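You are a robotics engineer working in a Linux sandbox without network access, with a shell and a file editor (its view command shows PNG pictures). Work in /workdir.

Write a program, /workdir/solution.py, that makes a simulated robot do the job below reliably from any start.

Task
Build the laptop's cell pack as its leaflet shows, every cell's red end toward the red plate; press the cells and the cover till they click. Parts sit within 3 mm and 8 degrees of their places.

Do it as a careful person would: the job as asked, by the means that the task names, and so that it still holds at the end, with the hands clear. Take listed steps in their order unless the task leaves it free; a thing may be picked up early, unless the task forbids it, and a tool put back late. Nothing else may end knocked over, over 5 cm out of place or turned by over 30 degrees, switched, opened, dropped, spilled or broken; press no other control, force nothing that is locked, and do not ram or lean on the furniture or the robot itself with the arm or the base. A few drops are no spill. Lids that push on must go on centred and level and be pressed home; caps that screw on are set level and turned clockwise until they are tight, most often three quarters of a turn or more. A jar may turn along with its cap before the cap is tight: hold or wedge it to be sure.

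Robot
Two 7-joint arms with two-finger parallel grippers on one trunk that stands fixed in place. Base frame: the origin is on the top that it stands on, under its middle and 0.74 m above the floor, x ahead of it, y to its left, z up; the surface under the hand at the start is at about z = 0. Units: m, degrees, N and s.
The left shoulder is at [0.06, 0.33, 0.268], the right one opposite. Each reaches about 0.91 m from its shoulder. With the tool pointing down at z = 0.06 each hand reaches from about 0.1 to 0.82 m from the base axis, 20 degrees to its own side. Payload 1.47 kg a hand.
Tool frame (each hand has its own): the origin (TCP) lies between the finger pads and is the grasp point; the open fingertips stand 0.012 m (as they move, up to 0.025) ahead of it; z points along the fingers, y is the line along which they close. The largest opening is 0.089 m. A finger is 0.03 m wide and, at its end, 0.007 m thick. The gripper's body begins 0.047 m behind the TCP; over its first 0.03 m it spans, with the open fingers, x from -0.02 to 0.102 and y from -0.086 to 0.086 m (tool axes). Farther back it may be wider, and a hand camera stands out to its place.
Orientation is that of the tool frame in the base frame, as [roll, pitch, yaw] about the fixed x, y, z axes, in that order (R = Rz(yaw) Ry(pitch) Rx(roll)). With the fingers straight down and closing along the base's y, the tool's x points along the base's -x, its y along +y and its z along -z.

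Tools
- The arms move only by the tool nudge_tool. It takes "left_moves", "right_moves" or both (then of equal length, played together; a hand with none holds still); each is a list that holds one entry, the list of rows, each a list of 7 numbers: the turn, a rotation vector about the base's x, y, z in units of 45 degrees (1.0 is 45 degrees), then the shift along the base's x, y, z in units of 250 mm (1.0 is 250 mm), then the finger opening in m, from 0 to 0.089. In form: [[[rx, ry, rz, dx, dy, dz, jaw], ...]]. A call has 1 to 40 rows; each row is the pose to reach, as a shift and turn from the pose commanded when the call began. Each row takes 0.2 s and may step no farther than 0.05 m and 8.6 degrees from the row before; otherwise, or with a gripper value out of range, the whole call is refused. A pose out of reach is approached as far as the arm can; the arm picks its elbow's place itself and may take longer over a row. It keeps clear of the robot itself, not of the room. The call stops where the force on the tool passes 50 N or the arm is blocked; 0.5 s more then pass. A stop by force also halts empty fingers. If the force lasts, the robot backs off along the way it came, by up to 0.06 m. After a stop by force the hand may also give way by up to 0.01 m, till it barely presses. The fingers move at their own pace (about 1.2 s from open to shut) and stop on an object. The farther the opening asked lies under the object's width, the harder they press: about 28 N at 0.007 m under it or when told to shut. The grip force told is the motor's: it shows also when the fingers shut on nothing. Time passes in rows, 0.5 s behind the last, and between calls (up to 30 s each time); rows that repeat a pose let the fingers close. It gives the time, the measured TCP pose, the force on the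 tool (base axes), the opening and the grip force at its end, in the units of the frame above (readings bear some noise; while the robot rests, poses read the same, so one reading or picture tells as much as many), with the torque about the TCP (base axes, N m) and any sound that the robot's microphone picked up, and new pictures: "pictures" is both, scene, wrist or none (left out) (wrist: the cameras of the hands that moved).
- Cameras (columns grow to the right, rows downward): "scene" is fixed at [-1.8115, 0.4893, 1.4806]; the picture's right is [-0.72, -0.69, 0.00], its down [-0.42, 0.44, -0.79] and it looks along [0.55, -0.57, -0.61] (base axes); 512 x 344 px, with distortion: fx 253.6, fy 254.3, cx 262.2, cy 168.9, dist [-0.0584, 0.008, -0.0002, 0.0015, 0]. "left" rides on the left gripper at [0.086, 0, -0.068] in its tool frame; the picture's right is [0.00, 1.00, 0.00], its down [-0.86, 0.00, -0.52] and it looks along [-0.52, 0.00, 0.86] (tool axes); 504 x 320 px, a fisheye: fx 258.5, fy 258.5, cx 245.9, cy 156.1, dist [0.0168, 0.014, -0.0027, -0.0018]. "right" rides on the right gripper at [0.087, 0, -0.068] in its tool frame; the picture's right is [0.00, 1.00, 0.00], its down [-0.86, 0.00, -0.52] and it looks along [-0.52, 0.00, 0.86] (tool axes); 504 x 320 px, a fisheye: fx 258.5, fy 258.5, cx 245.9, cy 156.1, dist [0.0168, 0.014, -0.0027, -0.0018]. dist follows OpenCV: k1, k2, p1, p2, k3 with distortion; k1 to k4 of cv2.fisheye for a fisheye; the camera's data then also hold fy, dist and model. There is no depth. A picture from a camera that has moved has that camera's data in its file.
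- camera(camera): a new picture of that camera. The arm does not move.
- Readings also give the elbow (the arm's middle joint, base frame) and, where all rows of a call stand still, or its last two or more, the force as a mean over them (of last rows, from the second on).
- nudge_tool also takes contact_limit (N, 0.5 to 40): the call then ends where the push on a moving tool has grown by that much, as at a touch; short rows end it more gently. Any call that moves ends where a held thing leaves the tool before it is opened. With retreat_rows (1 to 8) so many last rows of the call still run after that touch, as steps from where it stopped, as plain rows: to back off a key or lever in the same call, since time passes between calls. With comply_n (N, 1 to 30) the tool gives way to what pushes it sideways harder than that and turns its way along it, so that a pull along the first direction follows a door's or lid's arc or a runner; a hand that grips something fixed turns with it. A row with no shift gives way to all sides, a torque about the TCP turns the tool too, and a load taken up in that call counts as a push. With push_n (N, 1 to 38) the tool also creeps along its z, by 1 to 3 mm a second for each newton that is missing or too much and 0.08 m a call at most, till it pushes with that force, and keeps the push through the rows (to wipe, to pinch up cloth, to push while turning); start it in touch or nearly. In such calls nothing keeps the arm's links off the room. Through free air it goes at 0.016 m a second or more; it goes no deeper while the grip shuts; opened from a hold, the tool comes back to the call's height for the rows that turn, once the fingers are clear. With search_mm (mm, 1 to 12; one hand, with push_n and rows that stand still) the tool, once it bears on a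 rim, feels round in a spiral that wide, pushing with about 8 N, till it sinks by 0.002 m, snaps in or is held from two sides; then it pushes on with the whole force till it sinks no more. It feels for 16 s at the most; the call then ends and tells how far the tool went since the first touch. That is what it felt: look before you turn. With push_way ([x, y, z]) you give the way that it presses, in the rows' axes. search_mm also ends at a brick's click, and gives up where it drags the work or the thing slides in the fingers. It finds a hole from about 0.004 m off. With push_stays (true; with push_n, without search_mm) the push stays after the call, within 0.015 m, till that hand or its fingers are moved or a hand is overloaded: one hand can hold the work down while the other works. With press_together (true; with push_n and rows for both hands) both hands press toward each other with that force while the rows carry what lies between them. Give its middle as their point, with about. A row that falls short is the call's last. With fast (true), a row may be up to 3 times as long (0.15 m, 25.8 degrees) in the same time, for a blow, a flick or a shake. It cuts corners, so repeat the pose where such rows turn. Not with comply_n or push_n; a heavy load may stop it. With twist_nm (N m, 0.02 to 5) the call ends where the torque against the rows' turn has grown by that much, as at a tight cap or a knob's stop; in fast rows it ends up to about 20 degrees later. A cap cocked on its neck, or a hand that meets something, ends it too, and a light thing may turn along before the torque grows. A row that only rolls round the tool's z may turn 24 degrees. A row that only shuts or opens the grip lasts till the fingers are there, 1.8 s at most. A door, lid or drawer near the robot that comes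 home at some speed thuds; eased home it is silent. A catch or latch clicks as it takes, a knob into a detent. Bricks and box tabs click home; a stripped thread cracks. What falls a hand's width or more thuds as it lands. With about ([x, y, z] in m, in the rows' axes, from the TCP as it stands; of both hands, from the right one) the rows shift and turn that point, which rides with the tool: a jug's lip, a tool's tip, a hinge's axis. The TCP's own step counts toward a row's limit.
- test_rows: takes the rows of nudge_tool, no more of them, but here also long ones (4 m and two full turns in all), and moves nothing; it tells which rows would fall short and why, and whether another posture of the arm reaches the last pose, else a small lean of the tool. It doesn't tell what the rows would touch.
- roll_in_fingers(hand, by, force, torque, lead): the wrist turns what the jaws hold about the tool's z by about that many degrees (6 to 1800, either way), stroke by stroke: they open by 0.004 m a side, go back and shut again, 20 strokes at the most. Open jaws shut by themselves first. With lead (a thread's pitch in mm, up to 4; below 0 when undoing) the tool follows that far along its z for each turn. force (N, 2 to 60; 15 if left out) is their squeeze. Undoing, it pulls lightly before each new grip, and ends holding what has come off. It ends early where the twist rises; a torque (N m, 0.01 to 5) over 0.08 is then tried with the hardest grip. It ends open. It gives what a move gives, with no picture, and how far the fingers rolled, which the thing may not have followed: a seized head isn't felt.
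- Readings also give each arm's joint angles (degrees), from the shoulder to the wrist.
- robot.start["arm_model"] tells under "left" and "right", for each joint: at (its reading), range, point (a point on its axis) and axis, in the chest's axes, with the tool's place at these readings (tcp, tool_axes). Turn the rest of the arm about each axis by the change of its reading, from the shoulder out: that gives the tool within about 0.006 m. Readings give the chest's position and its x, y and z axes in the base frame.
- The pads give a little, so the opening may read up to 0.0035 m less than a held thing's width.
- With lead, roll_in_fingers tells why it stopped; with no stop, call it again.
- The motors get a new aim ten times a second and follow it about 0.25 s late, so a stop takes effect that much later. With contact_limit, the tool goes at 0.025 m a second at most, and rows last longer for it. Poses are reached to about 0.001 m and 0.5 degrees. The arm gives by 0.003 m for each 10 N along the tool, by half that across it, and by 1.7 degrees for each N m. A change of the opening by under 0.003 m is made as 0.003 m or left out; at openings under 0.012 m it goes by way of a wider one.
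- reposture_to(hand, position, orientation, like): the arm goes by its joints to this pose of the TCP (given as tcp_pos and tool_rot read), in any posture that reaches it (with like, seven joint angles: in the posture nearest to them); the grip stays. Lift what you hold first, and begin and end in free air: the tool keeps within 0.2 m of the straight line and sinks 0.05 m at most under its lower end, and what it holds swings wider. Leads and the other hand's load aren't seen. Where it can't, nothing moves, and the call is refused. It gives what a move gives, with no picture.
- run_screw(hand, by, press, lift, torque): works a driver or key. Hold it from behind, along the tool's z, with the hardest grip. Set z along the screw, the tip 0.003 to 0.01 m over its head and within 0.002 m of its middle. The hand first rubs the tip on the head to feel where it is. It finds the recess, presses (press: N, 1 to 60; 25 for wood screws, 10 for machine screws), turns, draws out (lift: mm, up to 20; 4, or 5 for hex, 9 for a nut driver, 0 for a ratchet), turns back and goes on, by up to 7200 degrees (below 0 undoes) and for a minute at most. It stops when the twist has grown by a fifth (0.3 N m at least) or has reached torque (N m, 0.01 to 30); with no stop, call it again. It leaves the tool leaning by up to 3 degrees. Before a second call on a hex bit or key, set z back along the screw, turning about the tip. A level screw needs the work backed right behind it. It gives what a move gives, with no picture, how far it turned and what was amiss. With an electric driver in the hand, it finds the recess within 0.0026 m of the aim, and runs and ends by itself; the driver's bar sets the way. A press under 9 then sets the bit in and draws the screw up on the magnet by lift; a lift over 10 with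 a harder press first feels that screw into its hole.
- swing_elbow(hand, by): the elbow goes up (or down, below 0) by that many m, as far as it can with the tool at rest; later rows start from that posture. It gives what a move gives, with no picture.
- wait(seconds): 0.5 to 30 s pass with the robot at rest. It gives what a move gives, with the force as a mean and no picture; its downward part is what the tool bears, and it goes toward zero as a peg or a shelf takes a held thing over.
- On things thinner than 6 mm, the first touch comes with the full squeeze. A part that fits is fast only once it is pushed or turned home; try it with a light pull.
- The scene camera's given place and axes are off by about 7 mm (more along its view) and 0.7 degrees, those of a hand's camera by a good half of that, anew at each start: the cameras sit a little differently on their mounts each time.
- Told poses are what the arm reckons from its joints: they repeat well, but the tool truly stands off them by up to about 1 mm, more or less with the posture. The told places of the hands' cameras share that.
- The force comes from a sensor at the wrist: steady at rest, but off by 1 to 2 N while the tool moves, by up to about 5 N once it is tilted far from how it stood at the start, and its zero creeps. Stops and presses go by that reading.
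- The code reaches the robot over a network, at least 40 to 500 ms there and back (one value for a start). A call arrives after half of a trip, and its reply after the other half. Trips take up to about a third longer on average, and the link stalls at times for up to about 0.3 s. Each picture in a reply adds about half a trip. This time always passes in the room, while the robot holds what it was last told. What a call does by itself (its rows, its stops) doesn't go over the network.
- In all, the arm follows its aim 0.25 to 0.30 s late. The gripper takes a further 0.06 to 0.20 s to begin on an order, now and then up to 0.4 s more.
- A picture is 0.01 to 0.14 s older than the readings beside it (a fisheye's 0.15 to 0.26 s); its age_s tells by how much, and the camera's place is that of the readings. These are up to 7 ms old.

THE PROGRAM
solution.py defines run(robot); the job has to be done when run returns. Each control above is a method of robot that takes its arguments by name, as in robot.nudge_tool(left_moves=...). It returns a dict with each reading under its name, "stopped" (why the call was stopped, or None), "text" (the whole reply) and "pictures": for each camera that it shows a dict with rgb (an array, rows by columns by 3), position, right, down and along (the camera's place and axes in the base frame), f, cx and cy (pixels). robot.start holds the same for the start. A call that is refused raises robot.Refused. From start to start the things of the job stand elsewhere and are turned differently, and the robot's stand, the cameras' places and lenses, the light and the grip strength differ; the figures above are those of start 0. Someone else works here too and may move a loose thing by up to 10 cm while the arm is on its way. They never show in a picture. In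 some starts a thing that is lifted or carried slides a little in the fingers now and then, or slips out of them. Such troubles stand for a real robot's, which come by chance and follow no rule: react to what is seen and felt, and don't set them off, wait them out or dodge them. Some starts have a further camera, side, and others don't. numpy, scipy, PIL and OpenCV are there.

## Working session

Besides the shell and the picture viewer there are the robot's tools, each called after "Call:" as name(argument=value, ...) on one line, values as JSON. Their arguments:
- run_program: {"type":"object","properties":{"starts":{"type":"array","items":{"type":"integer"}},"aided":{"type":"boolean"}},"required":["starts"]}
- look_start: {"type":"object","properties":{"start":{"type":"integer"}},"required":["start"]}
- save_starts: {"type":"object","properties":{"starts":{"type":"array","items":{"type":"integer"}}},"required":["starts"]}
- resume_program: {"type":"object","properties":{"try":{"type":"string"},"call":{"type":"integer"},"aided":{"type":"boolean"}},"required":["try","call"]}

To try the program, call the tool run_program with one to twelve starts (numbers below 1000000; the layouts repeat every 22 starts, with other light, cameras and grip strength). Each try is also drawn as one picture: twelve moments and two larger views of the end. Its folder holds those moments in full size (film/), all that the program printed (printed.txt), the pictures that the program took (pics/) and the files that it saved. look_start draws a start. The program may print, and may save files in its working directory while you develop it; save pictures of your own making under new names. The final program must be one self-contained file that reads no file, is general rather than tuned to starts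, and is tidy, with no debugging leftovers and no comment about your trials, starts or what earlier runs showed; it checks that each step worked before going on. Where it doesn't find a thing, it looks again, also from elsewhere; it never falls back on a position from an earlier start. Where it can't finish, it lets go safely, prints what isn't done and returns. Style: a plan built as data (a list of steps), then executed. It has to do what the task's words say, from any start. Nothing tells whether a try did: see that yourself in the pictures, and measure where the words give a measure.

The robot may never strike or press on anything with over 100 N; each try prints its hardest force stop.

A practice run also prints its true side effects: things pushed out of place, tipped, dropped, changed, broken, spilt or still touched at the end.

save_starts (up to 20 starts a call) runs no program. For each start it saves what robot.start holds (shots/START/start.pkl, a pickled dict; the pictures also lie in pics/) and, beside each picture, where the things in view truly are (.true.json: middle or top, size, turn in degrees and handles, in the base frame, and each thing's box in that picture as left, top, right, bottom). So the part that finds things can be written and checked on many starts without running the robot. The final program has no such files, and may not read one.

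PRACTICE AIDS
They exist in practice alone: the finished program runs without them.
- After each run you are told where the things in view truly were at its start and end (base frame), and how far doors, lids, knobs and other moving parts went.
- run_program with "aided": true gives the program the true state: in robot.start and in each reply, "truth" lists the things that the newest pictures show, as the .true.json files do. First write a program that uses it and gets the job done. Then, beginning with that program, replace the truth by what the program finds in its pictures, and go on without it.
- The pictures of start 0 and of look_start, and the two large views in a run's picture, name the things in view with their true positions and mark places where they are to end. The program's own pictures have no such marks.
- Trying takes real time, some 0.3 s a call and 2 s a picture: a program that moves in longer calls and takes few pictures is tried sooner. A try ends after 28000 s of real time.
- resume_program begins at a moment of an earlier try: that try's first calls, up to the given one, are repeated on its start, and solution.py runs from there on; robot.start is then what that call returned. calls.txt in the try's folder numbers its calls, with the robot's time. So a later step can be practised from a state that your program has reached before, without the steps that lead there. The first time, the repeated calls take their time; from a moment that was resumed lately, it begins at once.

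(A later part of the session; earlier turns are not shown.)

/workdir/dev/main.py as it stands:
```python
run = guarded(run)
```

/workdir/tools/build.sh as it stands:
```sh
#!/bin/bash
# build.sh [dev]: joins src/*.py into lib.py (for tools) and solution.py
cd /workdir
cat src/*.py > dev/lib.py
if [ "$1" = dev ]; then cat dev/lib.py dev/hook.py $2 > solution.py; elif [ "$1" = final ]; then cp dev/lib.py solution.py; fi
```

```bash
cd /workdir; tools/build.sh dev dev/main.py; cat dev/hook.py | head -120; cat tools/rep.sh; cat tools/lg.sh
```

```text
# ================================================================ development hook
import pickle, time, traceback, builtins
np.set_printoptions(precision=2, suppress=True, linewidth=200)
_log = open('log.txt', 'w'); SHOTS = []; TAG = ['']; T0 = time.process_time(); TRUTH = {}
def note(*a): builtins.print(*a, file=_log, flush=True)
def ps(m): return '(%.1f %.1f %.1f|%.1f)' % (*m[:3, 3] * 1e3, heading(m))
def things(r):
    t = r.get('truth')
    return (t['things'] if isinstance(t, dict) else t) or []
class Spy:
    def __init__(s, robot): s.r = robot; s.start = robot.start; s.Refused = robot.Refused; s.n = 0; s.last = robot.start
    def __getattr__(s, name):
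        def call(**k):
            s.n += 1
            try: r = getattr(s.r, name)(**k)
            except s.Refused as e:
                note(f'#{s.n} {name} REFUSED', e, np.round(k['like']) if 'like' in k else ''); raise
            if name == 'test_rows':
                note(f'#{s.n} test', r['text'][:300]); return r
            s.last = r
            h = k.get('hand') or ('left' if 'left_moves' in k else 'right')
            x = ''
            if name == 'reposture_to': x = 'J%s off %.0f' % (np.round(r[h + '_joint angles']).astype(int), abs(np.array(k['like']) - r[h + '_joint angles']).max())
            elif name == 'nudge_tool':
                w = np.array(k[h + '_moves'][0]); x = 'd%s r%.1f n%d%s%s' % (w[-1, 3:6] * 250, np.linalg.norm(w[-1, :3]) * 45, len(w), ' lim%g' % k['contact_limit'] if 'contact_limit' in k else '', ' PIC%d' % len(SHOTS) if 'pictures' in k else '')
            note(f"  #{s.n} t{r['time_s']:.0f} {name[:3]} {h[0]} {x} -> {np.array(r[h + '_tcp_pos']) * 1e3} g{r[h + '_finger_gap'] * 1e3:.1f} F{np.array(r[h + '_force'])}", r.get('heard') or '', 'STOP ' + r['stopped'][:150] if r['stopped'] else '')
            if r['stopped'] and 'as much as was asked' not in r['stopped']: note('!! STOP', s.n, r['stopped'][:200])
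            return r
        return call
_view = Arm.view
def view_(self, picture):
    v = _view(self, picture); v.n = len(SHOTS); v.truth = things(self.body.reply)
    SHOTS.append(dict(pic={**picture, 'rgb': cv2.imencode('.png', picture['rgb'])[1]}, tool=self.tool, mount=self.mount.copy(), gap=self.gap, hand=self.side, tag=TAG[0], truth=v.truth,
                      held=self.held and self.held.kind.name, hold=self.hold, call=self.body.robot.n, joints=[a.joints for a in self.body.arms]))
    return v
Arm.view = view_
def guarded(main):
    def run(robot):
        try: main(Spy(robot))
        except Exception:
            note(traceback.format_exc()); print('CRASH', traceback.format_exc()[-600:])
        finally:
            note('cpu %.0f' % (time.process_time() - T0)); pickle.dump(SHOTS, open('shots.pkl', 'wb'))
    return run
NAMES = {'cell rest': 'cell rest', 'shell': 'shell', 'cover': 'cover', 'cell': 'lithium', 'plate rack': 'plate rack', 'board rack': 'board rack', 'guard board': 'guard', 'red plate': 'red con', 'black plate': 'black con', 'white plate': 'white con'}
def versus(kind, place, view):
    ts = [t for t in getattr(view, 'truth', []) if NAMES.get(kind.name, '?') in t['name'] and 'centre' in t]
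    if not ts: return ''
    t = min(ts, key=lambda t: np.linalg.norm(place[:3, 3] - t['centre']))
    d = place[:3, :3].T @ (place[:3, 3] - t['centre']) * 1e3
    a = (heading(place) - t['yaw'] - (90 if 'plate' in kind.name and 'rack' not in kind.name else 0) + 180) % 360 - 180
    return 'ERR[%.1f %.1f %.1f|%.1f] tilt%s' % (*d[:2], 0 if kind.paint == 'pink' or kind is SHELL else d[2], a, t['tilt'])
def spy(cls, name, after=None, before=None):
    f = getattr(cls, name)
    def g(self, *a, **k):
        if before: before(self, *a, **k)
        try: r = f(self, *a, **k)
        except Trouble as e:
            if not hasattr(e, 'seen'): note('!! TROUBLE in', name, ':', e); e.seen = 1
            raise
        if after: after(r, self, *a, **k)
        return r
    setattr(cls, name, g)
LAST = []
_fit = fit
def fit(views, shape, guess, slack, reaches=(8, 4, 2, 2), covers=()):
    r = _fit(views, shape, guess, slack, reaches, covers); LAST.append(r); return r
def fits():
    s = ' '.join('%.2f' % r.match for r in LAST[-6:]); LAST.clear(); return s
def tag(t): TAG[0] = t
spy(Bench, 'track', lambda r, s, p, v, *a: note('   track', p.kind.name, r, ps(p.place), 'p%.1f' % -np.degrees(p.place[2, 0]), versus(p.kind, p.place, v[-1]), fits()))
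spy(Bench, 'register', lambda r, s, k, v: note('   register', k.name, [ps(p.place) for p in s.every(k)], fits() and ''))
spy(Bench, 'calibrate_on', lambda r, s, a, p: note('   calibrated', a.side, p.kind.name, r, (inverse(CAMERA_MOUNT) @ a.mount)[:3, 3] * 1e3, np.degrees(difference(CAMERA_MOUNT, a.mount)[1]), ps(p.place), fits()), lambda s, a, p: tag('cal'))
spy(Room, 'find_stands', lambda r, s, v: note('   room', s.walls, [ps(p) for p in s.stands]))
spy(Job, 'advance', None, lambda s, st: (note('== STEP', st.name, 'cpu %.0f' % (time.process_time() - T0)), tag(st.name)))
spy(Job, 'take', None, lambda s, g, v, *l: note(' take', g.part.kind.name, ps(g.part.place), v.arm.side, 'grasp', ps(g.tool), 'lean %.0f %.0f' % tuple(np.degrees(g.tool[2, :2])), 'open %.0f' % (g.opening * 1e3), 'cost %.1f %.1f' % (g.cost, v.cost), ['%.1f' % x.cost for x in l]))
def rel(a, b): d = inverse(a) @ b; return '[%.1f %.1f %.1f|p%.1f y%.1f]' % (*d[:3, 3] * 1e3, -np.degrees(d[2, 0]), heading(d))
OLD = [0]
spy(Job, 'measure_hold', lambda r, s, a, v: note('   hold', a.held.kind.name, 'CHANGED' * (not np.allclose(OLD[0], a.tool @ a.hold)), rel(OLD[0], a.tool @ a.hold), fits()), lambda s, a, v: OLD.__setitem__(0, a.tool @ a.hold))
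LASTV = lambda: type('V', (), dict(truth=SHOTS[-1]['truth']))
spy(Job, 'line_up', lambda r, s, a, *_: note('   book', a.held.kind.name, versus(a.held.kind, a.tool @ a.hold, LASTV())))
spy(Job, 'reach_over', lambda r, s, *a: note('   over', r[0].side, ps(r[1]), 'lean %.0f' % np.degrees(np.arccos(min(1, -r[1][2, 2])))))
spy(Arm, 'wiggle', lambda r, s: note('   wiggled', ps(s.tool)))
for n in ('insert', 'draw_out', 'press_home', 'lay_down', 'withdraw'): spy(Job, n, None, lambda s, *a, n=n: note(' ' + n))
for n in ('find_plates', 'find_board'): spy(Bench, n, lambda r, s, rack: note('   racked', [(p.kind.name, ps(p.local)) for p in s.parts if p.base is rack]))
for n in ('recover', 'search'): spy(Bench, n, None, lambda s, *a, n=n: note(' ' + n))
for n in ('travel', 'park', 'move', 'feel'): spy(Arm, n)
spy(Job, 'fetch', lambda r, s, st: s.body.leeway and note('!! leeway', s.body.leeway))
spy(Bench, 'roomy_place', lambda r, s: note('   roomy', ps(s.shell.place), ps(r)))
def near_truth(kind, place):
    ts = [t for s in SHOTS[-3:] for t in s['truth'] if NAMES.get(kind.name, '?') in t['name'] and 'centre' in t]
    if not ts: return ''
    t = min(ts, key=lambda t: np.linalg.norm(place[:3, 3] - t['centre']))
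    return 'ERR%s tilt%s' % ((place[:3, 3] - t['centre']) * 1e3, t['tilt'])
def tilt(m): return np.degrees(np.arccos(np.clip(m[2, 2], -1, 1)))
def tl(p): return 't%.0f' % tilt(p)
spy(Bench, 'stray_fits', lambda r, s, k, v, m, reach: note('   strays', [x.n for x in v], ' | '.join('%.2f m%.2f %s %s' % (a, f.match, ps(f.place), tl(f.place)) for a, f in r[:1] + [e for e in r if distance(e[1].place, r[0][1].place) > .02][:2]), fits() and ''))
def aspect(k): return 'lying' if k in LYING.values() else 'inverted' if k is INVERTED_BOARD else 'leaning' if k.proper else 'standing'
spy(Bench, 'stray_part', lambda r, s, k, v, p: note('!! stray', k.name, aspect(r.kind), ps(r.place), tl(r.place), 'raw z%.1f' % (p[2, 3] * 1e3), near_truth(k, r.place)))
for n in ('upend', 'shove'): spy(Job, n, None, lambda s, *a, n=n: note(' ' + n))
_sf = Bench.stray_fits
def sf(self, kind, views, middle, reach):
    SHOTS[-1].setdefault('stray', []).append(dict(kind=kind.name, views=[v.n for v in views], middle=middle, reach=reach, stands=self.body.room.stands, parts=[(p.kind.name, p.place) for p in self.parts if not p.kind.proper]))
    return _sf(self, kind, views, middle, reach)
Bench.stray_fits = sf
#!/bin/bash
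# rep.sh batch: troubles and doubtful checks of each run
for d in $(ls -d /workdir/runs/${1}_*); do
  echo "$(basename $d): $(tail -1 $d/printed.txt | cut -c1-80) | $(grep -o '#[0-9]* t[0-9]*' $d/log.txt | tail -1) $(tail -1 $d/log.txt | cut -c1-40) refused $(grep -c REFUSED $d/log.txt) offers $(grep -c '   book' $d/log.txt)"
  awk '/== STEP/{s=$3" "$4} /!! |CHANGED|wiggled| lay_down| shove| upend/{print "    " NR, s, substr($0,2,130)} /   book.*ERR/{ t=$0; sub(/.*ERR\[/,"",t); split(t,e,/[ |]/); if (e[1]^2>6.25 || e[3]^2>9) print "    " NR, s, substr($0,3,100)} /calibrated.*False/{print "    " NR, substr($0,3,50)}' $d/log.txt | sed 's/TROUBLE in //' | head -${2:-12}
done
#!/bin/bash
# lg.sh run 'step regex' [n] [all]: the log from the first such step on
f=$(ls -d /workdir/runs/*$1 | tail -1)/log.txt
if [ -n "$4" ]; then awk "/== STEP $2/{p=1} p" $f; else awk "/== STEP $2/{p=1} p" $f | grep -v '^  #'; fi | cut -c1-190 | head -${3:-40}
```

Call:
run_program(starts=[40,41,42,43,44,45], aided=true)

```text
start 40: the program ran to its end; ended at 702 s after 385 calls; force stops 0; side effects: none; picture: runs/046_start40/film.png
truly, at the start (base frame, m): lower battery shell middle [0.262, 0.33, 0.006], turned -90.0 degrees; black contact plate middle [0.404, 0.523, 0.014], turned -71.0 degrees; white contact plate middle [0.378, 0.599, 0.014], turned -71.0 degrees; white contact plate middle [0.417, 0.485, 0.014], turned -71.0 degrees; red contact plate middle [0.391, 0.561, 0.014], turned -71.0 degrees; green guard board middle [0.365, 0.103, 0.014], turned -99.0 degrees; green lithium cell middle [0.316, 0.718, 0.009], turned -26.0 degrees; green lithium cell middle [0.174, 0.589, 0.009], turned 50.0 degrees; green lithium cell middle [0.438, 0.395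, 0.009], turned 10.0 degrees; green lithium cell middle [0.446, 0.193, 0.009], turned 51.0 degrees; green lithium cell middle [0.173, 0.331, 0.009], turned 66.0 degrees; green lithium cell middle [0.131, 0.005, 0.009], turned -39.0 degrees; battery cover middle [0.352, 0.328, 0.01], turned -91.0 degrees; pink board rack middle [0.365, 0.103, 0.006], turned -99.0 degrees; letter y keycap middle [0.326, -0.052, 0.006], turned 80.0 degrees; pink cell rest middle [0.258, 0.11, 0.004], turned -90.0 degrees
truly, at the end (base frame, m): lower battery shell middle [0.262, 0.334, 0.006], turned -91.0 degrees; green guard board middle [0.286, 0.333, 0.012], turned -91.0 degrees; green lithium cell middle [0.249, 0.334, 0.012], turned -91.0 degrees; green lithium cell middle [0.272, 0.334, 0.012], turned -90.0 degrees; green lithium cell middle [0.271, 0.265, 0.012], turned -91.0 degrees; battery cover middle [0.262, 0.334, 0.015], turned -91.0 degrees; pink cell rest middle [0.258, 0.55, 0.004], turned -90.0 degrees; pink plate rack middle [0.398, 0.542, 0.006], turned -71.0 degrees
cell 3: the left hand was stopped in row 4 (left hand): the held thing left the tool; the commanded pose is now the measured one
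The pack is built.

start 41: the program ran to its end; ended at 834 s after 408 calls; force stops 0; side effects: none; picture: runs/046_start41/film.png
truly, at the start (base frame, m): lower battery shell middle [0.266, -0.129, 0.006], turned -88.0 degrees; black contact plate middle [0.362, 0.105, 0.014], turned -94.0 degrees; white contact plate middle [0.368, 0.185, 0.014], turned -94.0 degrees; white contact plate middle [0.359, 0.065, 0.014], turned -94.0 degrees; red contact plate middle [0.365, 0.145, 0.014], turned -94.0 degrees; green guard board middle [0.364, -0.345, 0.014], turned -71.0 degrees; green lithium cell middle [0.08, 0.19, 0.009], turned -40.0 degrees; green lithium cell middle [0.12, 0.091, 0.009], turned 103.0 degrees; green lithium cell middle [0.458, 0.062, 0.009], turned -68.0 degrees; green lithium cell middle [0.449, -0.145, 0.009], turned 105.0 degrees; green lithium cell middle [0.15, -0.048, 0.009], turned -135.0 degrees; green lithium cell middle [0.16, -0.308, 0.009], turned -106.0 degrees; battery cover middle [0.351, -0.093, 0.01], turned -88.0 degrees; pink board rack middle [0.364, -0.345, 0.006], turned -71.0 degrees; pink plate rack middle [0.363, 0.125, 0.006], turned -94.0 degrees; pink cell rest middle [0.258, -0.34, 0.004], turned -90.0 degrees
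truly, at the end (base frame, m): lower battery shell middle [0.265, -0.131, 0.006], turned -88.0 degrees; battery cover middle [0.265, -0.131, 0.015], turned -88.0 degrees; letter d keycap middle [0.271, -0.556, 0.006], turned -70.0 degrees; letter c keycap middle [0.322, -0.556, 0.006], turned -96.0 degrees; letter m keycap middle [0.274, -0.502, 0.006], turned -105.0 degrees; pink cell rest middle [0.258, 0.1, 0.004], turned -90.0 degrees; seven keycap middle [0.22, -0.556, 0.006], turned -170.0 degrees; letter y keycap middle [0.326, -0.502, 0.006], turned 80.0 degrees; letter r keycap middle [0.222, -0.502, 0.006], turned -78.0 degrees; pink plate rack middle [0.363, 0.125, 0.006], turned -94.0 degrees; enter keycap middle [0.369, -0.613, 0.006], turned -84.0 degrees; blue desk keyboard middle [0.272, -0.75, 0.013], turned -90.0 degrees; space bar middle [0.367, -0.726, 0.006], turned -92.0 degrees; pink cell rest middle [0.258, -0.34, 0.004], turned -90.0 degrees; pink board rack middle [0.366, -0.344, 0.006], turned -71.0 degrees; key chart middle [0.598, -0.75, 0.133], turned -90.0 degrees
cell 6: the right hand falls short
cell 6: the right hand falls short
cell 6: the left hand falls short
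cell 6: the left hand falls short
cell 6: the left hand was stopped in row 4 (left hand): the held thing left the tool; the commanded pose is now the measured one
The pack is built.

start 42: the program ran to its end; ended at 731 s after 367 calls; force stops 0; side effects: none; picture: runs/046_start42/film.png
truly, at the start (base frame, m): lower battery shell middle [0.212, -0.088, 0.006], turned -108.0 degrees; black contact plate middle [0.432, 0.139, 0.014], turned -88.0 degrees; white contact plate middle [0.429, 0.219, 0.014], turned -88.0 degrees; white contact plate middle [0.433, 0.099, 0.014], turned -88.0 degrees; red contact plate middle [0.431, 0.179, 0.014], turned -88.0 degrees; green guard board middle [0.356, -0.285, 0.014], turned -90.0 degrees; green lithium cell middle [0.524, 0.262, 0.009], turned 139.0 degrees; green lithium cell middle [0.444, -0.042, 0.009], turned 68.0 degrees; green lithium cell middle [0.263, 0.059, 0.009], turned 23.0 degrees; green lithium cell middle [0.072, -0.206, 0.009], turned 13.0 degrees; green lithium cell middle [0.457, -0.228, 0.009], turned -31.0 degrees; green lithium cell middle [0.461, -0.135, 0.009], turned -58.0 degrees; battery cover middle [0.359, -0.055, 0.01], turned -81.0 degrees; pink plate rack middle [0.431, 0.159, 0.006], turned -88.0 degrees; pink cell rest middle [0.258, 0.15, 0.004], turned -90.0 degrees; pink board rack middle [0.356, -0.285, 0.006], turned -90.0 degrees
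truly, at the end (base frame, m): lower battery shell middle [0.211, -0.089, 0.006], turned -108.0 degrees; battery cover middle [0.211, -0.089, 0.015], turned -108.0 degrees; pink plate rack middle [0.431, 0.159, 0.006], turned -88.0 degrees; pink cell rest middle [0.258, 0.15, 0.004], turned -90.0 degrees
The pack is built.

start 43: the program ran to its end; ended at 688 s after 400 calls; force stops 0; side effects: none; picture: runs/046_start43/film.png
truly, at the start (base frame, m): lower battery shell middle [0.243, -0.075, 0.006], turned 103.0 degrees; black contact plate middle [0.38, 0.173, 0.014], turned -91.0 degrees; white contact plate middle [0.382, 0.253, 0.014], turned -91.0 degrees; white contact plate middle [0.38, 0.133, 0.014], turned -91.0 degrees; red contact plate middle [0.381, 0.213, 0.014], turned -91.0 degrees; green guard board middle [0.367, -0.261, 0.014], turned -94.0 degrees; green lithium cell middle [0.223, 0.313, 0.009], turned 10.0 degrees; green lithium cell middle [0.057, 0.155, 0.009], turned -95.0 degrees; green lithium cell middle [0.463, 0.041, 0.009], turned -78.0 degrees; green lithium cell middle [0.116, -0.236, 0.009], turned -38.0 degrees; green lithium cell middle [0.525, -0.269, 0.009], turned -100.0 degrees; green lithium cell middle [0.294, -0.384, 0.009], turned 167.0 degrees; battery cover middle [0.384, -0.067, 0.01], turned -98.0 degrees; pink plate rack middle [0.381, 0.193, 0.006], turned -91.0 degrees; battery leaflet middle [0.626, 0.043, 0.133], turned -88.0 degrees; pink cell rest middle [0.258, 0.15, 0.004], turned -90.0 degrees
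truly, at the end (base frame, m): lower battery shell middle [0.245, -0.075, 0.006], turned 103.0 degrees; battery cover middle [0.245, -0.075, 0.015], turned 103.0 degrees; pink plate rack middle [0.381, 0.193, 0.006], turned -91.0 degrees; pink cell rest middle [0.258, 0.15, 0.004], turned -90.0 degrees; battery leaflet middle [0.626, 0.043, 0.133], turned -88.0 degrees
cell 4: the cell has moved
cell 4: the right arm was stopped on its way: stopped (right hand): the held thing left the tool; the commanded pose is now the measured one
The pack is built.

start 44: the program ran to its end; ended at 624 s after 369 calls; force stops 0; side effects: none; picture: runs/046_start44/film.png
truly, at the start (base frame, m): lower battery shell middle [0.269, 0.011, 0.006], turned -93.0 degrees; black contact plate middle [0.363, 0.212, 0.014], turned -90.0 degrees; white contact plate middle [0.363, 0.292, 0.014], turned -90.0 degrees; white contact plate middle [0.363, 0.172, 0.014], turned -90.0 degrees; red contact plate middle [0.363, 0.252, 0.014], turned -90.0 degrees; green guard board middle [0.327, -0.215, 0.014], turned -58.0 degrees; green lithium cell middle [0.536, 0.34, 0.009], turned -125.0 degrees; green lithium cell middle [0.151, 0.108, 0.009], turned 179.0 degrees; green lithium cell middle [0.453, 0.134, 0.009], turned -39.0 degrees; green lithium cell middle [0.091, -0.215, 0.009], turned -35.0 degrees; green lithium cell middle [0.119, -0.254, 0.009], turned 2.0 degrees; green lithium cell middle [0.466, -0.062, 0.009], turned -98.0 degrees; battery cover middle [0.359, 0.026, 0.01], turned -87.0 degrees; pink plate rack middle [0.363, 0.232, 0.006], turned -90.0 degrees; pink cell rest middle [0.258, 0.25, 0.004], turned -90.0 degrees; pink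 board rack middle [0.327, -0.215, 0.006], turned -58.0 degrees
truly, at the end (base frame, m): lower battery shell middle [0.269, 0.012, 0.006], turned -93.0 degrees; green guard board middle [0.293, 0.011, 0.012], turned -93.0 degrees; green lithium cell middle [0.275, -0.058, 0.012], turned -93.0 degrees; green lithium cell middle [0.283, 0.08, 0.012], turned -93.0 degrees; green lithium cell middle [0.257, 0.012, 0.012], turned -93.0 degrees; green lithium cell middle [0.26, 0.081, 0.012], turned -93.0 degrees; battery cover middle [0.269, 0.012, 0.015], turned -93.0 degrees; enter keycap middle [0.369, -0.463, 0.006], turned -84.0 degrees; letter c keycap middle [0.322, -0.406, 0.006], turned -96.0 degrees; pink plate rack middle [0.363, 0.232, 0.006], turned -90.0 degrees; letter y keycap middle [0.326, -0.352, 0.006], turned 80.0 degrees; letter d keycap middle [0.271, -0.406, 0.006], turned -70.0 degrees; letter m keycap middle [0.274, -0.352, 0.006], turned -105.0 degrees; pink cell rest middle [0.258, 0.25, 0.004], turned -90.0 degrees; seven keycap middle [0.22, -0.406, 0.006], turned -170.0 degrees; letter r keycap middle [0.222, -0.352, 0.006], turned -78.0 degrees
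cell 6: the left hand falls short
The pack is built.

start 45: the program ran to its end; ended at 685 s after 398 calls; force stops 0; side effects: none; picture: runs/046_start45/film.png
truly, at the start (base frame, m): lower battery shell middle [0.275, -0.031, 0.006], turned -97.0 degrees; black contact plate middle [0.36, 0.18, 0.014], turned -97.0 degrees; white contact plate middle [0.37, 0.259, 0.014], turned -97.0 degrees; white contact plate middle [0.355, 0.14, 0.014], turned -97.0 degrees; red contact plate middle [0.365, 0.22, 0.014], turned -97.0 degrees; green guard board middle [0.349, -0.245, 0.014], turned -78.0 degrees; green lithium cell middle [0.515, 0.198, 0.009], turned 109.0 degrees; green lithium cell middle [0.227, 0.359, 0.009], turned 107.0 degrees; green lithium cell middle [0.157, -0.013, 0.009], turned -117.0 degrees; green lithium cell middle [0.437, -0.231, 0.009], turned 29.0 degrees; green lithium cell middle [0.435, -0.134, 0.009], turned -164.0 degrees; green lithium cell middle [0.191, -0.291, 0.012], turned -49.0 degrees; battery cover middle [0.449, 0.079, 0.01], turned -90.0 degrees; battery leaflet middle [0.63, -0.067, 0.133], turned -87.0 degrees; pink plate rack middle [0.363, 0.2, 0.006], turned -97.0 degrees; pink board rack middle [0.349, -0.245, 0.006], turned -78.0 degrees
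truly, at the end (base frame, m): lower battery shell middle [0.275, -0.031, 0.006], turned -97.0 degrees; battery cover middle [0.275, -0.031, 0.015], turned -97.0 degrees; pink plate rack middle [0.363, 0.2, 0.006], turned -97.0 degrees; pink cell rest middle [0.258, 0.2, 0.004], turned -90.0 degrees
cell 2: the right hand was stopped in row 2 (right hand): the held thing left the tool; the commanded pose is now the measured one
cell 3: the left arm was stopped on its way: stopped (left hand): the held thing left the tool; the commanded pose is now the measured one
cell 3: the cell does not lie in its seat
The pack is built.
```

```bash
cd /workdir; tools/rep.sh 046 30 | grep -v 'STOP\|has slipped'; ls runs/046_start41
```

```text
046_start40: The pack is built. | #385 t702 cpu 58 refused 1 offers 12
    270 cell 1   hold cell CHANGED [-1.0 -0.0 0.9|p0.7 y0.0] 0.62 0.96
    351 cell 3 ! move : the left hand was stopped in row 4 (left hand): the held thing left the tool; the commanded pose is now the me
    556 cover cpu   wiggled (261.7 333.0 33.9|89.0)
046_start41: The pack is built. | #408 t833 cpu 76 refused 0 offers 12
    412 cell 5 ! travel : the left arm finds no free way
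    413 cell 5 ! travel : the left arm finds no free way
    420 cell 5 ! travel : the left arm does not get to its posture
    462 cell 6 ! move : the right hand falls short
    471 cell 6 ! move : the right hand falls short
    483 cell 6 ! move : the left hand falls short
    492 cell 6 ! move : the left hand falls short
    506 cell 6 ! move : the left hand was stopped in row 4 (left hand): the held thing left the tool; the commanded pose is now the me
    594 cover cpu   wiggled (265.2 -129.8 34.7|-88.9)
046_start42: The pack is built. | #367 t731 cpu 46 refused 0 offers 12
046_start43: The pack is built. | #400 t688 cpu 52 refused 0 offers 17
    372 cell 4 ! travel : the left arm does not get to its posture
    380 cell 4 ! take : the cell has moved
    398 cell 4 ! travel : the right arm was stopped on its way: stopped (right hand): the held thing left the tool; the commanded pose
    505 cell 6   hold cell CHANGED [5.2 -0.0 -0.7|p1.8 y0.0] 0.19 0.19 0.07 0.15 0.14 0.10
    510 cell 6  book cell ERR[4.3 -2.1 -1.0|-4.1] tilt9
    517 cell 6  book cell ERR[4.5 -1.7 -0.4|-4.2] tilt9
    524 cell 6  book cell ERR[4.9 -1.6 0.6|-3.7] tilt9
    531 cell 6  book cell ERR[4.4 -1.9 0.6|-3.7] tilt9
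    536 cell 6   hold cell CHANGED [-3.8 0.0 -0.9|p-0.1 y-0.0] 0.14 0.13 0.10 0.13 0.15 0.14
    585 cover cpu   hold cover CHANGED [-1.0 0.0 -4.9|p0.1 y0.0] 0.36 0.99
046_start44: The pack is built. | #369 t624 cpu 54 refused 0 offers 13
    469 cell 6 ! move : the left hand falls short
    537 cover cpu   wiggled (269.0 12.0 34.4|87.1)
046_start45: The pack is built. | #398 t685 cpu 50 refused 0 offers 12
    302 cell 2 ! move : the right hand was stopped in row 2 (right hand): the held thing left the tool; the commanded pose is now the 
    367 cell 3 ! travel : the left arm was stopped on its way: stopped (left hand): the held thing left the tool; the commanded pose i
    386 cell 3 ! press_home : the cell does not lie in its seat
    471 cell 5 ! travel : the left arm does not get to its posture
calls.txt
film
film.png
log.txt
pics
printed.txt
shots.pkl
solution.py
```

```bash
cd /workdir; sed -n 485,560p runs/046_start43/log.txt | cut -c1-200
```

```text
  #316 t558 rep r J[ 36 -38 -41  89 -28 119 -52] off 2 -> [ 285.7 -556.7  499.7] g0.0 F[0.2 0.4 0. ]  
  #317 t559 rep l J[ 31  -9  -6  99 -32  93 -27] off 1 -> [488.4 275.4 429.2] g0.0 F[ 0.5  0.1 -0.2]  
  #318 t561 rep l J[ 26   8  20 109 -50  73 -44] off 0 -> [527.2  87.4 272. ] g0.0 F[ 0.9  0.3 -0.3]  
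  #319 t562 rep l J[ 20  26  46 118 -66  53 -62] off 1 -> [ 387.9 -102.4  104.2] g0.0 F[ 0.8  0.3 -0.9]  
  #320 t564 rep l J[ 17  34  58 122 -74  43 -72] off 1 -> [ 255.8 -173.5   73.3] g0.0 F[ 1.   0.  -0.7]  
  #321 t565 rep l J[ 13  42  72 127 -83  32 -80] off 2 -> [ 108.1 -216.6  105.8] g0.0 F[ 0.  -0.1  0.4]  
  #322 t568 nud l d[0. 0. 0.] r0.0 n1 -> [ 108.8 -216.2  104.9] g26.9 F[ 0.5 -0.4  0.2]  
  #323 t568 nud l d[0. 0. 0.] r0.0 n1 PIC76 -> [ 108.8 -216.2  104.9] g26.9 F[ 0.7 -0.5 -0.1]  
   track cell True (116.0 -236.3 9.2|-38.1) p-0.0 ERR[0.2 -0.2 0.2|-0.1] tilt0 0.93 0.92 0.92 0.92
  #324 t570 nud l d[ -1.22   0.01 -38.05] r0.1 n4 PIC77 -> [ 106.9 -216.1   66.9] g26.9 F[ 0.3 -0.2  0.5]  
   track cell True (116.2 -236.2 9.2|-38.2) p-0.0 ERR[0.3 -0.1 0.2|-0.2] tilt0 0.93 0.93 0.93 0.93
  #325 t571 nud l d[  0.18   0.06 -12.  ] r0.1 n1 -> [ 107.1 -216.3   54.8] g26.9 F[ 0.3 -0.6  0.5]  
  #326 t573 nud l d[  0.   0. -20.] r0.0 n7 lim4 -> [ 106.8 -216.6   34.7] g26.9 F[ 0.6 -0.4  0.2]  
  #327 t574 nud l d[0. 0. 0.] r0.0 n1 -> [ 106.7 -216.7   35.1] g18.4 F[-0.1 -1.1  1.4]  
  #328 t576 nud l d[-0.43 -0.36 15.05] r0.2 n4 -> [ 106.4 -217.    49.8] g18.4 F[ 0.3 -0.4 -0.6]  
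  #329 t577 nud l d[ 0.43  0.36 54.95] r0.2 n2 -> [ 106.8 -216.3  105.4] g18.4 F[ 0.3 -0.1 -0.4]  
 insert
  #330 t578 rep l J[ 19  31  53 104 -65  54 -56] off 2 -> [ 394.3 -195.3  173.4] g18.4 F[ 1.6  0.1 -1.6]  
  #331 t580 rep l J[ 48  37  27  85 -18  82   1] off 0 -> [ 274.9 -156.5  119.4] g18.4 F[ 0.1  0.2 -0.3]  
  #332 t581 nud l d[0. 0. 0.] r0.0 n1 PIC78 -> [ 275.5 -156.6  119.9] g18.4 F[ 0.4  0.2 -0.1]  
   hold cell CHANGED [5.2 -0.0 -0.7|p1.8 y0.0] 0.19 0.19 0.07 0.15 0.14 0.10
   track shell True (244.4 -74.6 0.0|103.0) p-0.0 ERR[-0.4 0.7 0.0|0.0] tilt0 0.72
  #333 t583 nud l d[  3.01  -7.54 -34.83] r2.0 n4 PIC79 -> [ 278.8 -164.8   84.1] g18.4 F[-0.1  0.5 -0.3]  
   hold cell  [0.0 0.0 -0.0|p-0.0 y0.0] 0.54 0.14 0.12 0.18 0.14 0.09
   track shell True (244.4 -75.1 0.0|103.0) p-0.0 ERR[-0.9 0.9 0.0|0.0] tilt0 0.67
   book cell ERR[4.3 -2.1 -1.0|-4.1] tilt9
  #334 t585 nud l d[ -0.02  -0.5  -25.5 ] r0.0 n4 -> [ 278.5 -164.8   59.6] g18.4 F[ 0.4  0.4 -0.3]  
  #335 t586 nud l d[ 0.    0.   -9.38] r0.0 n7 lim2 -> [ 278.6 -165.6   56.4] g18.4 F[0.2 0.3 1.2]  STOP stopped in row 5 (left hand): the force on the tool changed by as much as was asked; the comman
  #336 t588 nud l d[ 0.    0.   28.52] r0.0 n2 -> [ 278.6 -164.7   85.1] g18.4 F[-0.3  0.1 -0.5]  
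  #337 t588 nud l d[0. 0. 0.] r0.0 n1 PIC80 -> [ 278.5 -164.7   84.7] g18.4 F[ 0.2  0.5 -0.3]  
   hold cell  [0.0 0.0 0.0|p-0.0 y0.0] 0.18 0.09 0.12 0.16 0.12 0.05
   track shell True (244.2 -74.5 0.0|103.2) p-0.0 ERR[-0.3 0.9 0.0|0.2] tilt0 0.63
   book cell ERR[4.5 -1.7 -0.4|-4.2] tilt9
  #338 t590 nud l d[ -0.19   2.31 -25.62] r0.4 n4 -> [ 278.4 -161.8   58.9] g18.4 F[ 0.1  0.6 -0.2]  
  #339 t592 nud l d[ 0.   -0.59 -9.38] r0.0 n7 lim2 -> [ 278.6 -162.8   56.4] g18.4 F[0.1 0.6 0.4]  STOP stopped in row 5 (left hand): the force on the tool changed by as much as was asked; the comman
  #340 t593 nud l d[ 0.    0.   28.52] r0.0 n2 -> [ 278.4 -162.    84.8] g18.4 F[ 0.3  0.2 -0.6]  
  #341 t594 nud l d[0. 0. 0.] r0.0 n1 PIC81 -> [ 278.5 -162.2   84.7] g18.4 F[ 0.   0.3 -0.3]  
   hold cell  [0.0 0.0 0.0|p0.0 y0.0] 0.18 0.08 0.11 0.17 0.16 0.06
   track shell True (244.3 -74.6 0.0|103.1) p-0.0 ERR[-0.4 0.8 0.0|0.1] tilt0 0.60 0.46 0.60
   book cell ERR[4.9 -1.6 0.6|-3.7] tilt9
  #342 t596 nud l d[  0.31  -2.5  -25.62] r0.2 n4 -> [ 278.9 -165.4   59.1] g18.4 F[ 0.1  0.  -0.6]  
  #343 t598 nud l d[ 0.    0.   -9.38] r0.0 n7 lim2 -> [ 279.2 -166.1   56.3] g18.4 F[-0.1  0.4  0.6]  STOP stopped in row 5 (left hand): the force on the tool changed by as much as was asked; the com
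  #344 t599 nud l d[ 0.    0.   28.62] r0.0 n2 -> [ 278.8 -164.6   85. ] g18.4 F[ 0.2  0.5 -0.6]  
  #345 t600 nud l d[0. 0. 0.] r0.0 n1 PIC82 -> [ 278.9 -164.7   84.7] g18.4 F[ 0.3  0.2 -0.6]  
   hold cell  [0.0 0.0 0.0|p0.0 y0.0] 0.13 0.01 0.11 0.09 0.16 0.09
   track shell True (244.6 -74.9 0.0|102.9) p-0.0 ERR[-0.7 0.6 0.0|-0.1] tilt0 0.63
   book cell ERR[4.4 -1.9 0.6|-3.7] tilt9
  #346 t601 nud l d[ -1.53   0.46 -25.62] r0.4 n4 -> [ 277.1 -164.8   58.9] g18.4 F[ 0.2  0.4 -0.2]  
  #347 t603 nud l d[ 0.    0.   -9.38] r0.0 n7 lim2 -> [ 277.6 -165.3   56.4] g18.4 F[-0.2  0.4  1. ]  STOP stopped in row 5 (left hand): the force on the tool changed by as much as was asked; the com
  #348 t604 nud l d[ 0.    0.   28.52] r0.0 n2 -> [ 277.  -164.3   84.7] g18.4 F[ 0.2  0.4 -0.3]  
  #349 t605 nud l d[0. 0. 0.] r0.0 n1 PIC83 -> [ 277.2 -164.2   84.6] g18.4 F[ 0.1  0.3 -0.6]  
   hold cell CHANGED [-3.8 0.0 -0.9|p-0.1 y-0.0] 0.14 0.13 0.10 0.13 0.15 0.14
   track shell True (244.4 -74.7 0.0|102.7) p-0.0 ERR[-0.5 0.7 0.0|-0.3] tilt0 0.60 0.60 0.61
   book cell ERR[1.2 -1.5 -0.4|-3.2] tilt9
  #350 t608 nud l d[  0.68   4.38 -24.7 ] r0.2 n4 -> [ 278.1 -160.8   60. ] g18.4 F[-0.3  0.1 -0.3]  
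  #351 t609 nud l d[  0.     0.   -10.31] r0.0 n7 lim2 -> [ 278.3 -160.2   55.5] g18.4 F[ 0.4  0.1 -0.2]  STOP stopped in row 5 (left hand): the force on the tool changed by as much as was asked; the 
  #352 t610 nud l d[ 0.    0.   29.41] r0.0 n2 -> [ 277.5 -160.1   85.5] g18.4 F[-0.1  0.2 -0.2]  
  #353 t611 nud l d[0. 0. 0.] r0.0 n1 PIC84 -> [ 277.7 -160.2   85.5] g18.4 F[ 0.   0.4 -0.4]  
   hold cell  [0.0 0.0 0.0|p0.0 y0.0] 0.10 0.08 0.04 0.12 0.15 0.07
   track shell True (244.4 -74.6 0.0|103.0) p-0.0 ERR[-0.5 0.8 0.0|-0.0] tilt0 0.65
   book cell ERR[1.1 -2.0 0.5|-3.2] tilt9
  #354 t613 nud l d[ -1.05   1.56 -24.69] r0.2 n4 -> [ 276.8 -158.5   61.2] g18.4 F[ 0.   0.4 -0.3]  
  #355 t615 nud l d[  0.     0.   -10.59] r0.1 n8 lim2 -> [ 277.1 -158.3   49.9] g18.4 F[ 0.2  0.1 -0.3]  
  #356 t616 nud l d[0. 0. 0.] r0.0 n1 -> [ 277.3 -158.6   50. ] g23.2 F[0.2 0.4 0.2]  
  #357 t618 nud l d[ 0.  0. 15.] r0.0 n3 -> [ 276.8 -158.6   65.2] g23.2 F[0.4 0.2 0. ]  
 press_home
  #358 t619 nud l d[ 0.   0.  34.8] r0.0 n2 -> [ 276.8 -158.3  100.3] g23.2 F[ 0.   0.4 -0.1]  
  #359 t620 rep l J[ 44  18  23 116  -9  48  -5] off 1 -> [ 272.6 -138.8  115.9] g23.2 F[ 0.2  0.2 -0.4]  
   over left (-69.0 -13.1 45.3|180.0) lean 0
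  #360 t622 nud l d[  0.   0. -40.] r0.0 n4 PIC85 -> [ 272.7 -139.4   75.6] g23.2 F[ 0.2  0.1 -0.2]  
   track shell True (244.7 -74.3 0.0|102.8) p-0.0 ERR[-0.3 0.3 0.0|-0.2] tilt0 0.82
  #361 t623 nud l d[ 0.14  0.21 -5.  ] r0.2 n1 -> [ 272.9 -138.7   70.5] g23.2 F[0.2 0.2 0. ]  
  #362 t624 nud l d[0. 0. 0.] r0.0 n1 -> [ 272.9 -138.7   70.5] g0.0 F[ 0.2  0.  -0.1]  
  #363 t628 nud l d[  0.   0. -29.] r0.0 n15 lim3 -> [ 273.2 -139.6   45.1] g0.0 F[0.1 0.3 0.6]  STOP stopped in row 15 (left hand): the force on the tool changed by as much as was asked; the commande
  #364 t629 nud l d[-0.01  0.04 -1.8 ] r0.0 n3 -> [ 273.  -139.2   44.9] g0.0 F[0.1 1.7 4. ]  
  #365 t630 nud l d[-0.01  0.26 -1.8 ] r0.0 n3 -> [ 273.3 -139.4   44.8] g0.0 F[-0.5  2.4  6.3]  
```

```bash
cd /workdir; sed -n 450,530p runs/046_start41/log.txt | cut -c1-200
```

```text
  #295 t611 nud r d[-0.07 -0.17 -5.  ] r0.1 n1 -> [ 251.8 -129.    69.9] g23.2 F[ 0.  -0.2  0.7]  
  #296 t613 nud r d[0. 0. 0.] r0.0 n1 -> [ 251.7 -129.    69.9] g0.0 F[-0.1 -0.4  0.4]  
  #297 t617 nud r d[  0.   0. -29.] r0.1 n15 lim3 -> [ 252.7 -128.2   45.1] g0.0 F[ 0.1 -0.2  1.5] snap STOP stopped in row 15 (right hand): the force on the tool changed by as much as was asked; the 
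  #298 t619 nud r d[ 0.  0. 10.] r0.0 n3 -> [ 251.8 -129.2   55. ] g0.0 F[ 0.2 -0.2  0.6]  
  #299 t620 nud r d[ 0.  0. 45.] r0.0 n2 -> [ 251.8 -129.1  100.4] g0.0 F[-0.1 -0.3  0.5]  
== STEP cell 6 cpu 59
 take cell (157.5 -306.8 9.2|-105.7) right grasp (-9.4 10.0 25.9|-0.0) lean 20 18 open 27 cost 8.4 4.5 ['0.5']
  #300 t624 rep r J[ 65 -55 -49 169 -31  88 162] off 3 -> [ 169.8 -300.2  105.1] g0.0 F[0.1 0.5 0.1]  
  #301 t625 nud r d[0. 0. 0.] r0.0 n1 -> [ 169.8 -300.1  105.1] g26.7 F[0.3 0.2 0.5]  
  #302 t626 nud r d[0. 0. 0.] r0.0 n1 PIC72 -> [ 169.8 -300.1  105.1] g26.7 F[0.3 0.2 0.3]  
   track cell True (159.4 -307.9 9.2|-106.0) p-0.0 ERR[0.1 -0.6 0.2|-0.0] tilt0 0.82 0.96 0.96 0.96
  #303 t628 nud r d[  1.85  -1.14 -38.  ] r0.3 n4 PIC73 -> [ 169.7 -299.9  104. ] g26.7 F[0.3 0.  0.4]  
!! TROUBLE in move : the right hand falls short
== STEP cell 6 cpu 61
 take cell (159.4 -307.9 9.2|-106.0) right grasp (-9.4 10.0 25.9|-180.0) lean -20 -18 open 27 cost 8.4 4.7 ['0.7']
  #304 t633 rep r J[ 66 -62 -58 162 -41  88  37] off 1 -> [ 233.  -315.7  116.2] g26.7 F[ 0.2 -0.2  0.3]  
  #305 t635 rep r J[ 70 -60 -55 168 -36  91 -14] off 3 -> [ 170.9 -301.8  105.1] g26.7 F[0.3 0.1 0.2]  
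  #306 t636 nud r d[0. 0. 0.] r0.0 n1 -> [ 171.2 -301.8  105.2] g26.7 F[-0.1  0.1  0.2]  
  #307 t637 nud r d[0. 0. 0.] r0.0 n1 PIC73 -> [ 171.2 -301.8  105.2] g26.7 F[0.2 0.2 0.4]  
   track cell True (159.3 -308.0 9.2|-106.1) p-0.0 ERR[0.2 -0.7 0.2|-0.1] tilt0 0.92 0.92 0.92 0.92
  #308 t638 nud r d[ -0.1   -0.09 -38.  ] r0.1 n4 PIC74 -> [ 171.2 -301.9  102.5] g26.7 F[0.5 0.4 0.5]  
!! TROUBLE in move : the right hand falls short
== STEP cell 6 cpu 62
 take cell (159.3 -308.0 9.2|-106.1) left grasp (-9.4 10.0 25.9|-0.0) lean 20 18 open 27 cost 8.4 4.9 ['1.7']
  #309 t643 rep r J[ 58 -51 -47 128 -35 106 -16] off 4 -> [ 324.9 -429.   295.9] g26.7 F[-0.1 -0.2  0.4]  
  #310 t646 rep r J[ 50 -46 -41  88 -35 125 -16] off 4 -> [ 286.4 -556.4  499.9] g26.7 F[-0.5 -0.4  0.7]  
  #311 t648 rep l J[120  -9 -39  86  -4  96  52] off 4 -> [165.3 -95.8 461.4] g0.0 F[-0.1 -0.5 -0.6]  
  #312 t651 rep l J[ 89  27 -24  85  24  66 -33] off 5 -> [ 231.4 -264.8  220.3] g0.0 F[-0.1 -0.2 -0.6]  
  #313 t653 rep l J[ 81  39 -12  87  42  58 -62] off 4 -> [ 171.7 -301.6  105.6] g0.0 F[-0.3 -0.2 -0.5]  
  #314 t655 nud l d[0. 0. 0.] r0.0 n1 -> [ 171.7 -301.7  105.3] g26.7 F[-0.1 -0.3 -0.3]  
  #315 t656 nud l d[0. 0. 0.] r0.0 n1 PIC74 -> [ 171.7 -301.7  105.3] g26.7 F[ 0.  -0.4 -0.3]  
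   track cell True (160.3 -308.2 9.2|-106.6) p-0.0 ERR[0.1 0.3 0.2|-0.6] tilt0 0.84 0.95 0.95 0.96
  #316 t657 nud l d[  1.05  -0.32 -38.  ] r0.5 n4 PIC75 -> [ 171.7 -301.9  103.3] g26.7 F[ 0.  -0.4 -0.2]  
!! TROUBLE in move : the left hand falls short
== STEP cell 6 cpu 65
 take cell (160.3 -308.2 9.2|-106.6) left grasp (-9.4 10.0 25.9|-180.0) lean -20 -18 open 27 cost 8.4 4.7 ['1.8']
  #317 t662 rep l J[74 39 -9 92 48 60 37] off 2 -> [ 193.  -268.6   76.1] g26.7 F[-0.2 -0.5 -0.5]  
  #318 t665 rep l J[ 78  38  -8  87  40  57 119] off 1 -> [ 172.  -301.9  104.6] g26.7 F[-0.2 -0.5 -0.4]  
  #319 t666 nud l d[0. 0. 0.] r0.0 n1 -> [ 172.2 -301.8  104.6] g26.7 F[-0.2 -0.4 -0.3]  
  #320 t667 nud l d[0. 0. 0.] r0.0 n1 PIC75 -> [ 172.2 -301.8  104.6] g26.7 F[-0.2 -0.3 -0.3]  
   track cell True (159.9 -308.3 9.2|-106.7) p-0.0 ERR[0.3 0.0 0.2|-0.7] tilt0 0.89 0.89 0.89 0.89
  #321 t668 nud l d[ -0.31  -0.15 -38.  ] r0.1 n4 PIC76 -> [ 172.6 -302.   102.5] g26.7 F[-0.1 -0.2 -0.3]  
!! TROUBLE in move : the left hand falls short
== STEP cell 6 cpu 66
 take cell (159.9 -308.3 9.2|-106.7) left grasp (-29.4 10.0 25.9|-180.0) lean -20 -18 open 27 cost 14.0 8.3 ['1.3']
  #322 t672 rep l J[ 77  35  -8  92  40  56 117] off 1 -> [ 178.1 -283.1  105.7] g26.7 F[ 0.1 -0.7 -0.3]  
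  #323 t674 nud l d[0. 0. 0.] r0.0 n1 -> [ 177.9 -283.3  105.3] g26.7 F[ 0.1 -0.6 -0.4]  
  #324 t675 nud l d[0. 0. 0.] r0.0 n1 PIC76 -> [ 177.9 -283.2  105.4] g26.7 F[ 0.1 -0.5 -0.2]  
   track cell True (159.7 -308.8 9.2|-106.4) p-0.0 ERR[0.8 -0.1 0.2|-0.4] tilt0 0.89 0.86 0.87 0.86
  #325 t676 nud l d[ -0.39  -0.34 -38.  ] r0.3 n4 PIC77 -> [ 177.9 -283.4   67.4] g26.7 F[ 0.  -0.5 -0.3]  
   track cell True (159.8 -308.4 9.2|-106.5) p-0.0 ERR[0.5 -0.1 0.2|-0.5] tilt0 0.92 0.91 0.91 0.91
  #326 t678 nud l d[  0.19   0.29 -12.  ] r0.2 n1 -> [ 177.6 -283.5   55. ] g26.7 F[-0.1 -0.5 -0.4]  
  #327 t680 nud l d[  0.   0. -20.] r0.0 n7 lim4 -> [ 177.9 -283.3   34.8] g26.7 F[-0.2 -0.3 -0.1]  
  #328 t682 nud l d[0. 0. 0.] r0.0 n1 -> [ 178.7 -283.4   36.5] g17.0 F[0.3 0.  2.2]  
  #329 t683 nud l d[ 0.92 -0.32 16.45] r0.1 n4 -> [ 178.  -283.3   47.6] g1.5 F[ 0.  -0.2 -0.5]  STOP stopped in row 4 (left hand): the held thing left the tool; the commanded pose is now the measured
!! STOP 329 stopped in row 4 (left hand): the held thing left the tool; the commanded pose is now the measured one
!! TROUBLE in move : the left hand was stopped in row 4 (left hand): the held thing left the tool; the commanded pose is now the measured one
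  #330 t684 nud l d[0. 0. 0.] r0.0 n1 -> [ 178.  -283.2   47.6] g7.1 F[-0.2 -0.4 -0.5]  
  #331 t686 nud l d[0. 0. 0.] r0.0 n1 -> [ 178.  -283.2   47.5] g23.2 F[-0.2 -0.3 -0.5]  
  #332 t687 nud l d[ 0.   0.  52.5] r0.0 n2 -> [ 178.2 -282.8  100.1] g23.2 F[-0.2 -0.2 -0.3]  
 recover
 search
  #333 t690 rep l J[ 84   2 -12  92  11  84 105] off 5 -> [ 166.5 -155.3  379.1] g23.2 F[ 0.  -1.1 -0.1]  
  #334 t691 rep l J[106 -23 -20  91  -8 110 115] off 7 -> [142.5  20.8 500.6] g23.2 F[-0.1 -0.4 -0.4]  
  #335 t694 rep r J[ 32 -61 -24 125 -21 109  10] off 0 -> [ 251.  -424.3  402.9] g26.7 F[-0.3 -0.5  0.8]  
  #336 t696 rep r J[ 13 -76  -7 162  -7  94  35] off 2 -> [ 203.1 -327.5  240.6] g26.7 F[-0.5 -0.6  0.9]  
  #337 t698 nud r d[0. 0. 0.] r0.0 n1 -> [ 203.4 -327.6  240.3] g88.3 F[-0.4 -0.5  0.4]  
  #338 t699 nud r d[0. 0. 0.] r0.0 n1 PIC78 -> [ 203.4 -327.6  240.3] g88.3 F[-0.3 -0.5  0.7]  
   register cell ['(274.3 -128.5 11.6|-88.1)', '(276.6 -197.5 11.6|-88.1)', '(254.4 -198.3 11.6|-88.1)', '(252.1 -129.3 11.6|-88.1)', '(272.0 -59.6 11.6|-88.1)', '(157.7 -307.4 9.2|-105.7)'] 
== STEP cell 6 cpu 69
 take cell (157.7 -307.4 9.2|-105.7) right grasp (-29.4 10.0 25.9|-180.0) lean -20 -18 open 27 cost 14.0 2.9 ['0.5']
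  #339 t704 rep l J[ 66 -20  -9  99   2 117 120] off 4 -> [207.8  94.5 443.2] g23.2 F[-0.1 -0.5 -0.5]  
  #340 t706 rep l J[ 32 -17  -2 106  12 124 127] off 2 -> [237.7 170.  402.1] g23.2 F[ 0.1 -0.4 -0.4]  
  #341 t708 rep l J[  3 -28   1 105   8 120 122] off 1 -> [279.4 280.7 450.5] g23.2 F[ 0.1 -0.3 -0.8]  
  #342 t709 rep l J[-30 -41   6 104   5 117 114] off 1 -> [253.6 381.4 500.2] g23.2 F[-0.2 -0.6 -0.5]  
  #343 t712 rep r J[ 22 -36   3 169   0  75 -47] off 1 -> [ 175.7 -281.9  105.4] g88.3 F[0.  0.  0.5]  
  #344 t714 nud r d[0. 0. 0.] r0.0 n1 -> [ 175.9 -282.1  105.4] g26.4 F[-0.1 -0.1  0.5]  
  #345 t715 nud r d[0. 0. 0.] r0.0 n1 PIC79 -> [ 175.9 -282.1  105.4] g26.4 F[0.  0.1 0.5]  
   track cell True (158.5 -308.0 9.2|-106.2) p-0.0 ERR[-1.1 0.2 0.2|-0.2] tilt9 0.91 0.90 0.89 0.90
  #346 t717 nud r d[  0.99  -0.76 -38.  ] r0.5 n4 PIC80 -> [ 176.1 -282.7   67.1] g26.4 F[0.1 0.4 0.7]  
   track cell True (158.5 -308.1 9.2|-106.2) p-0.0 ERR[-1.0 0.2 0.2|-0.2] tilt9 0.93 0.92 0.92 0.92
```

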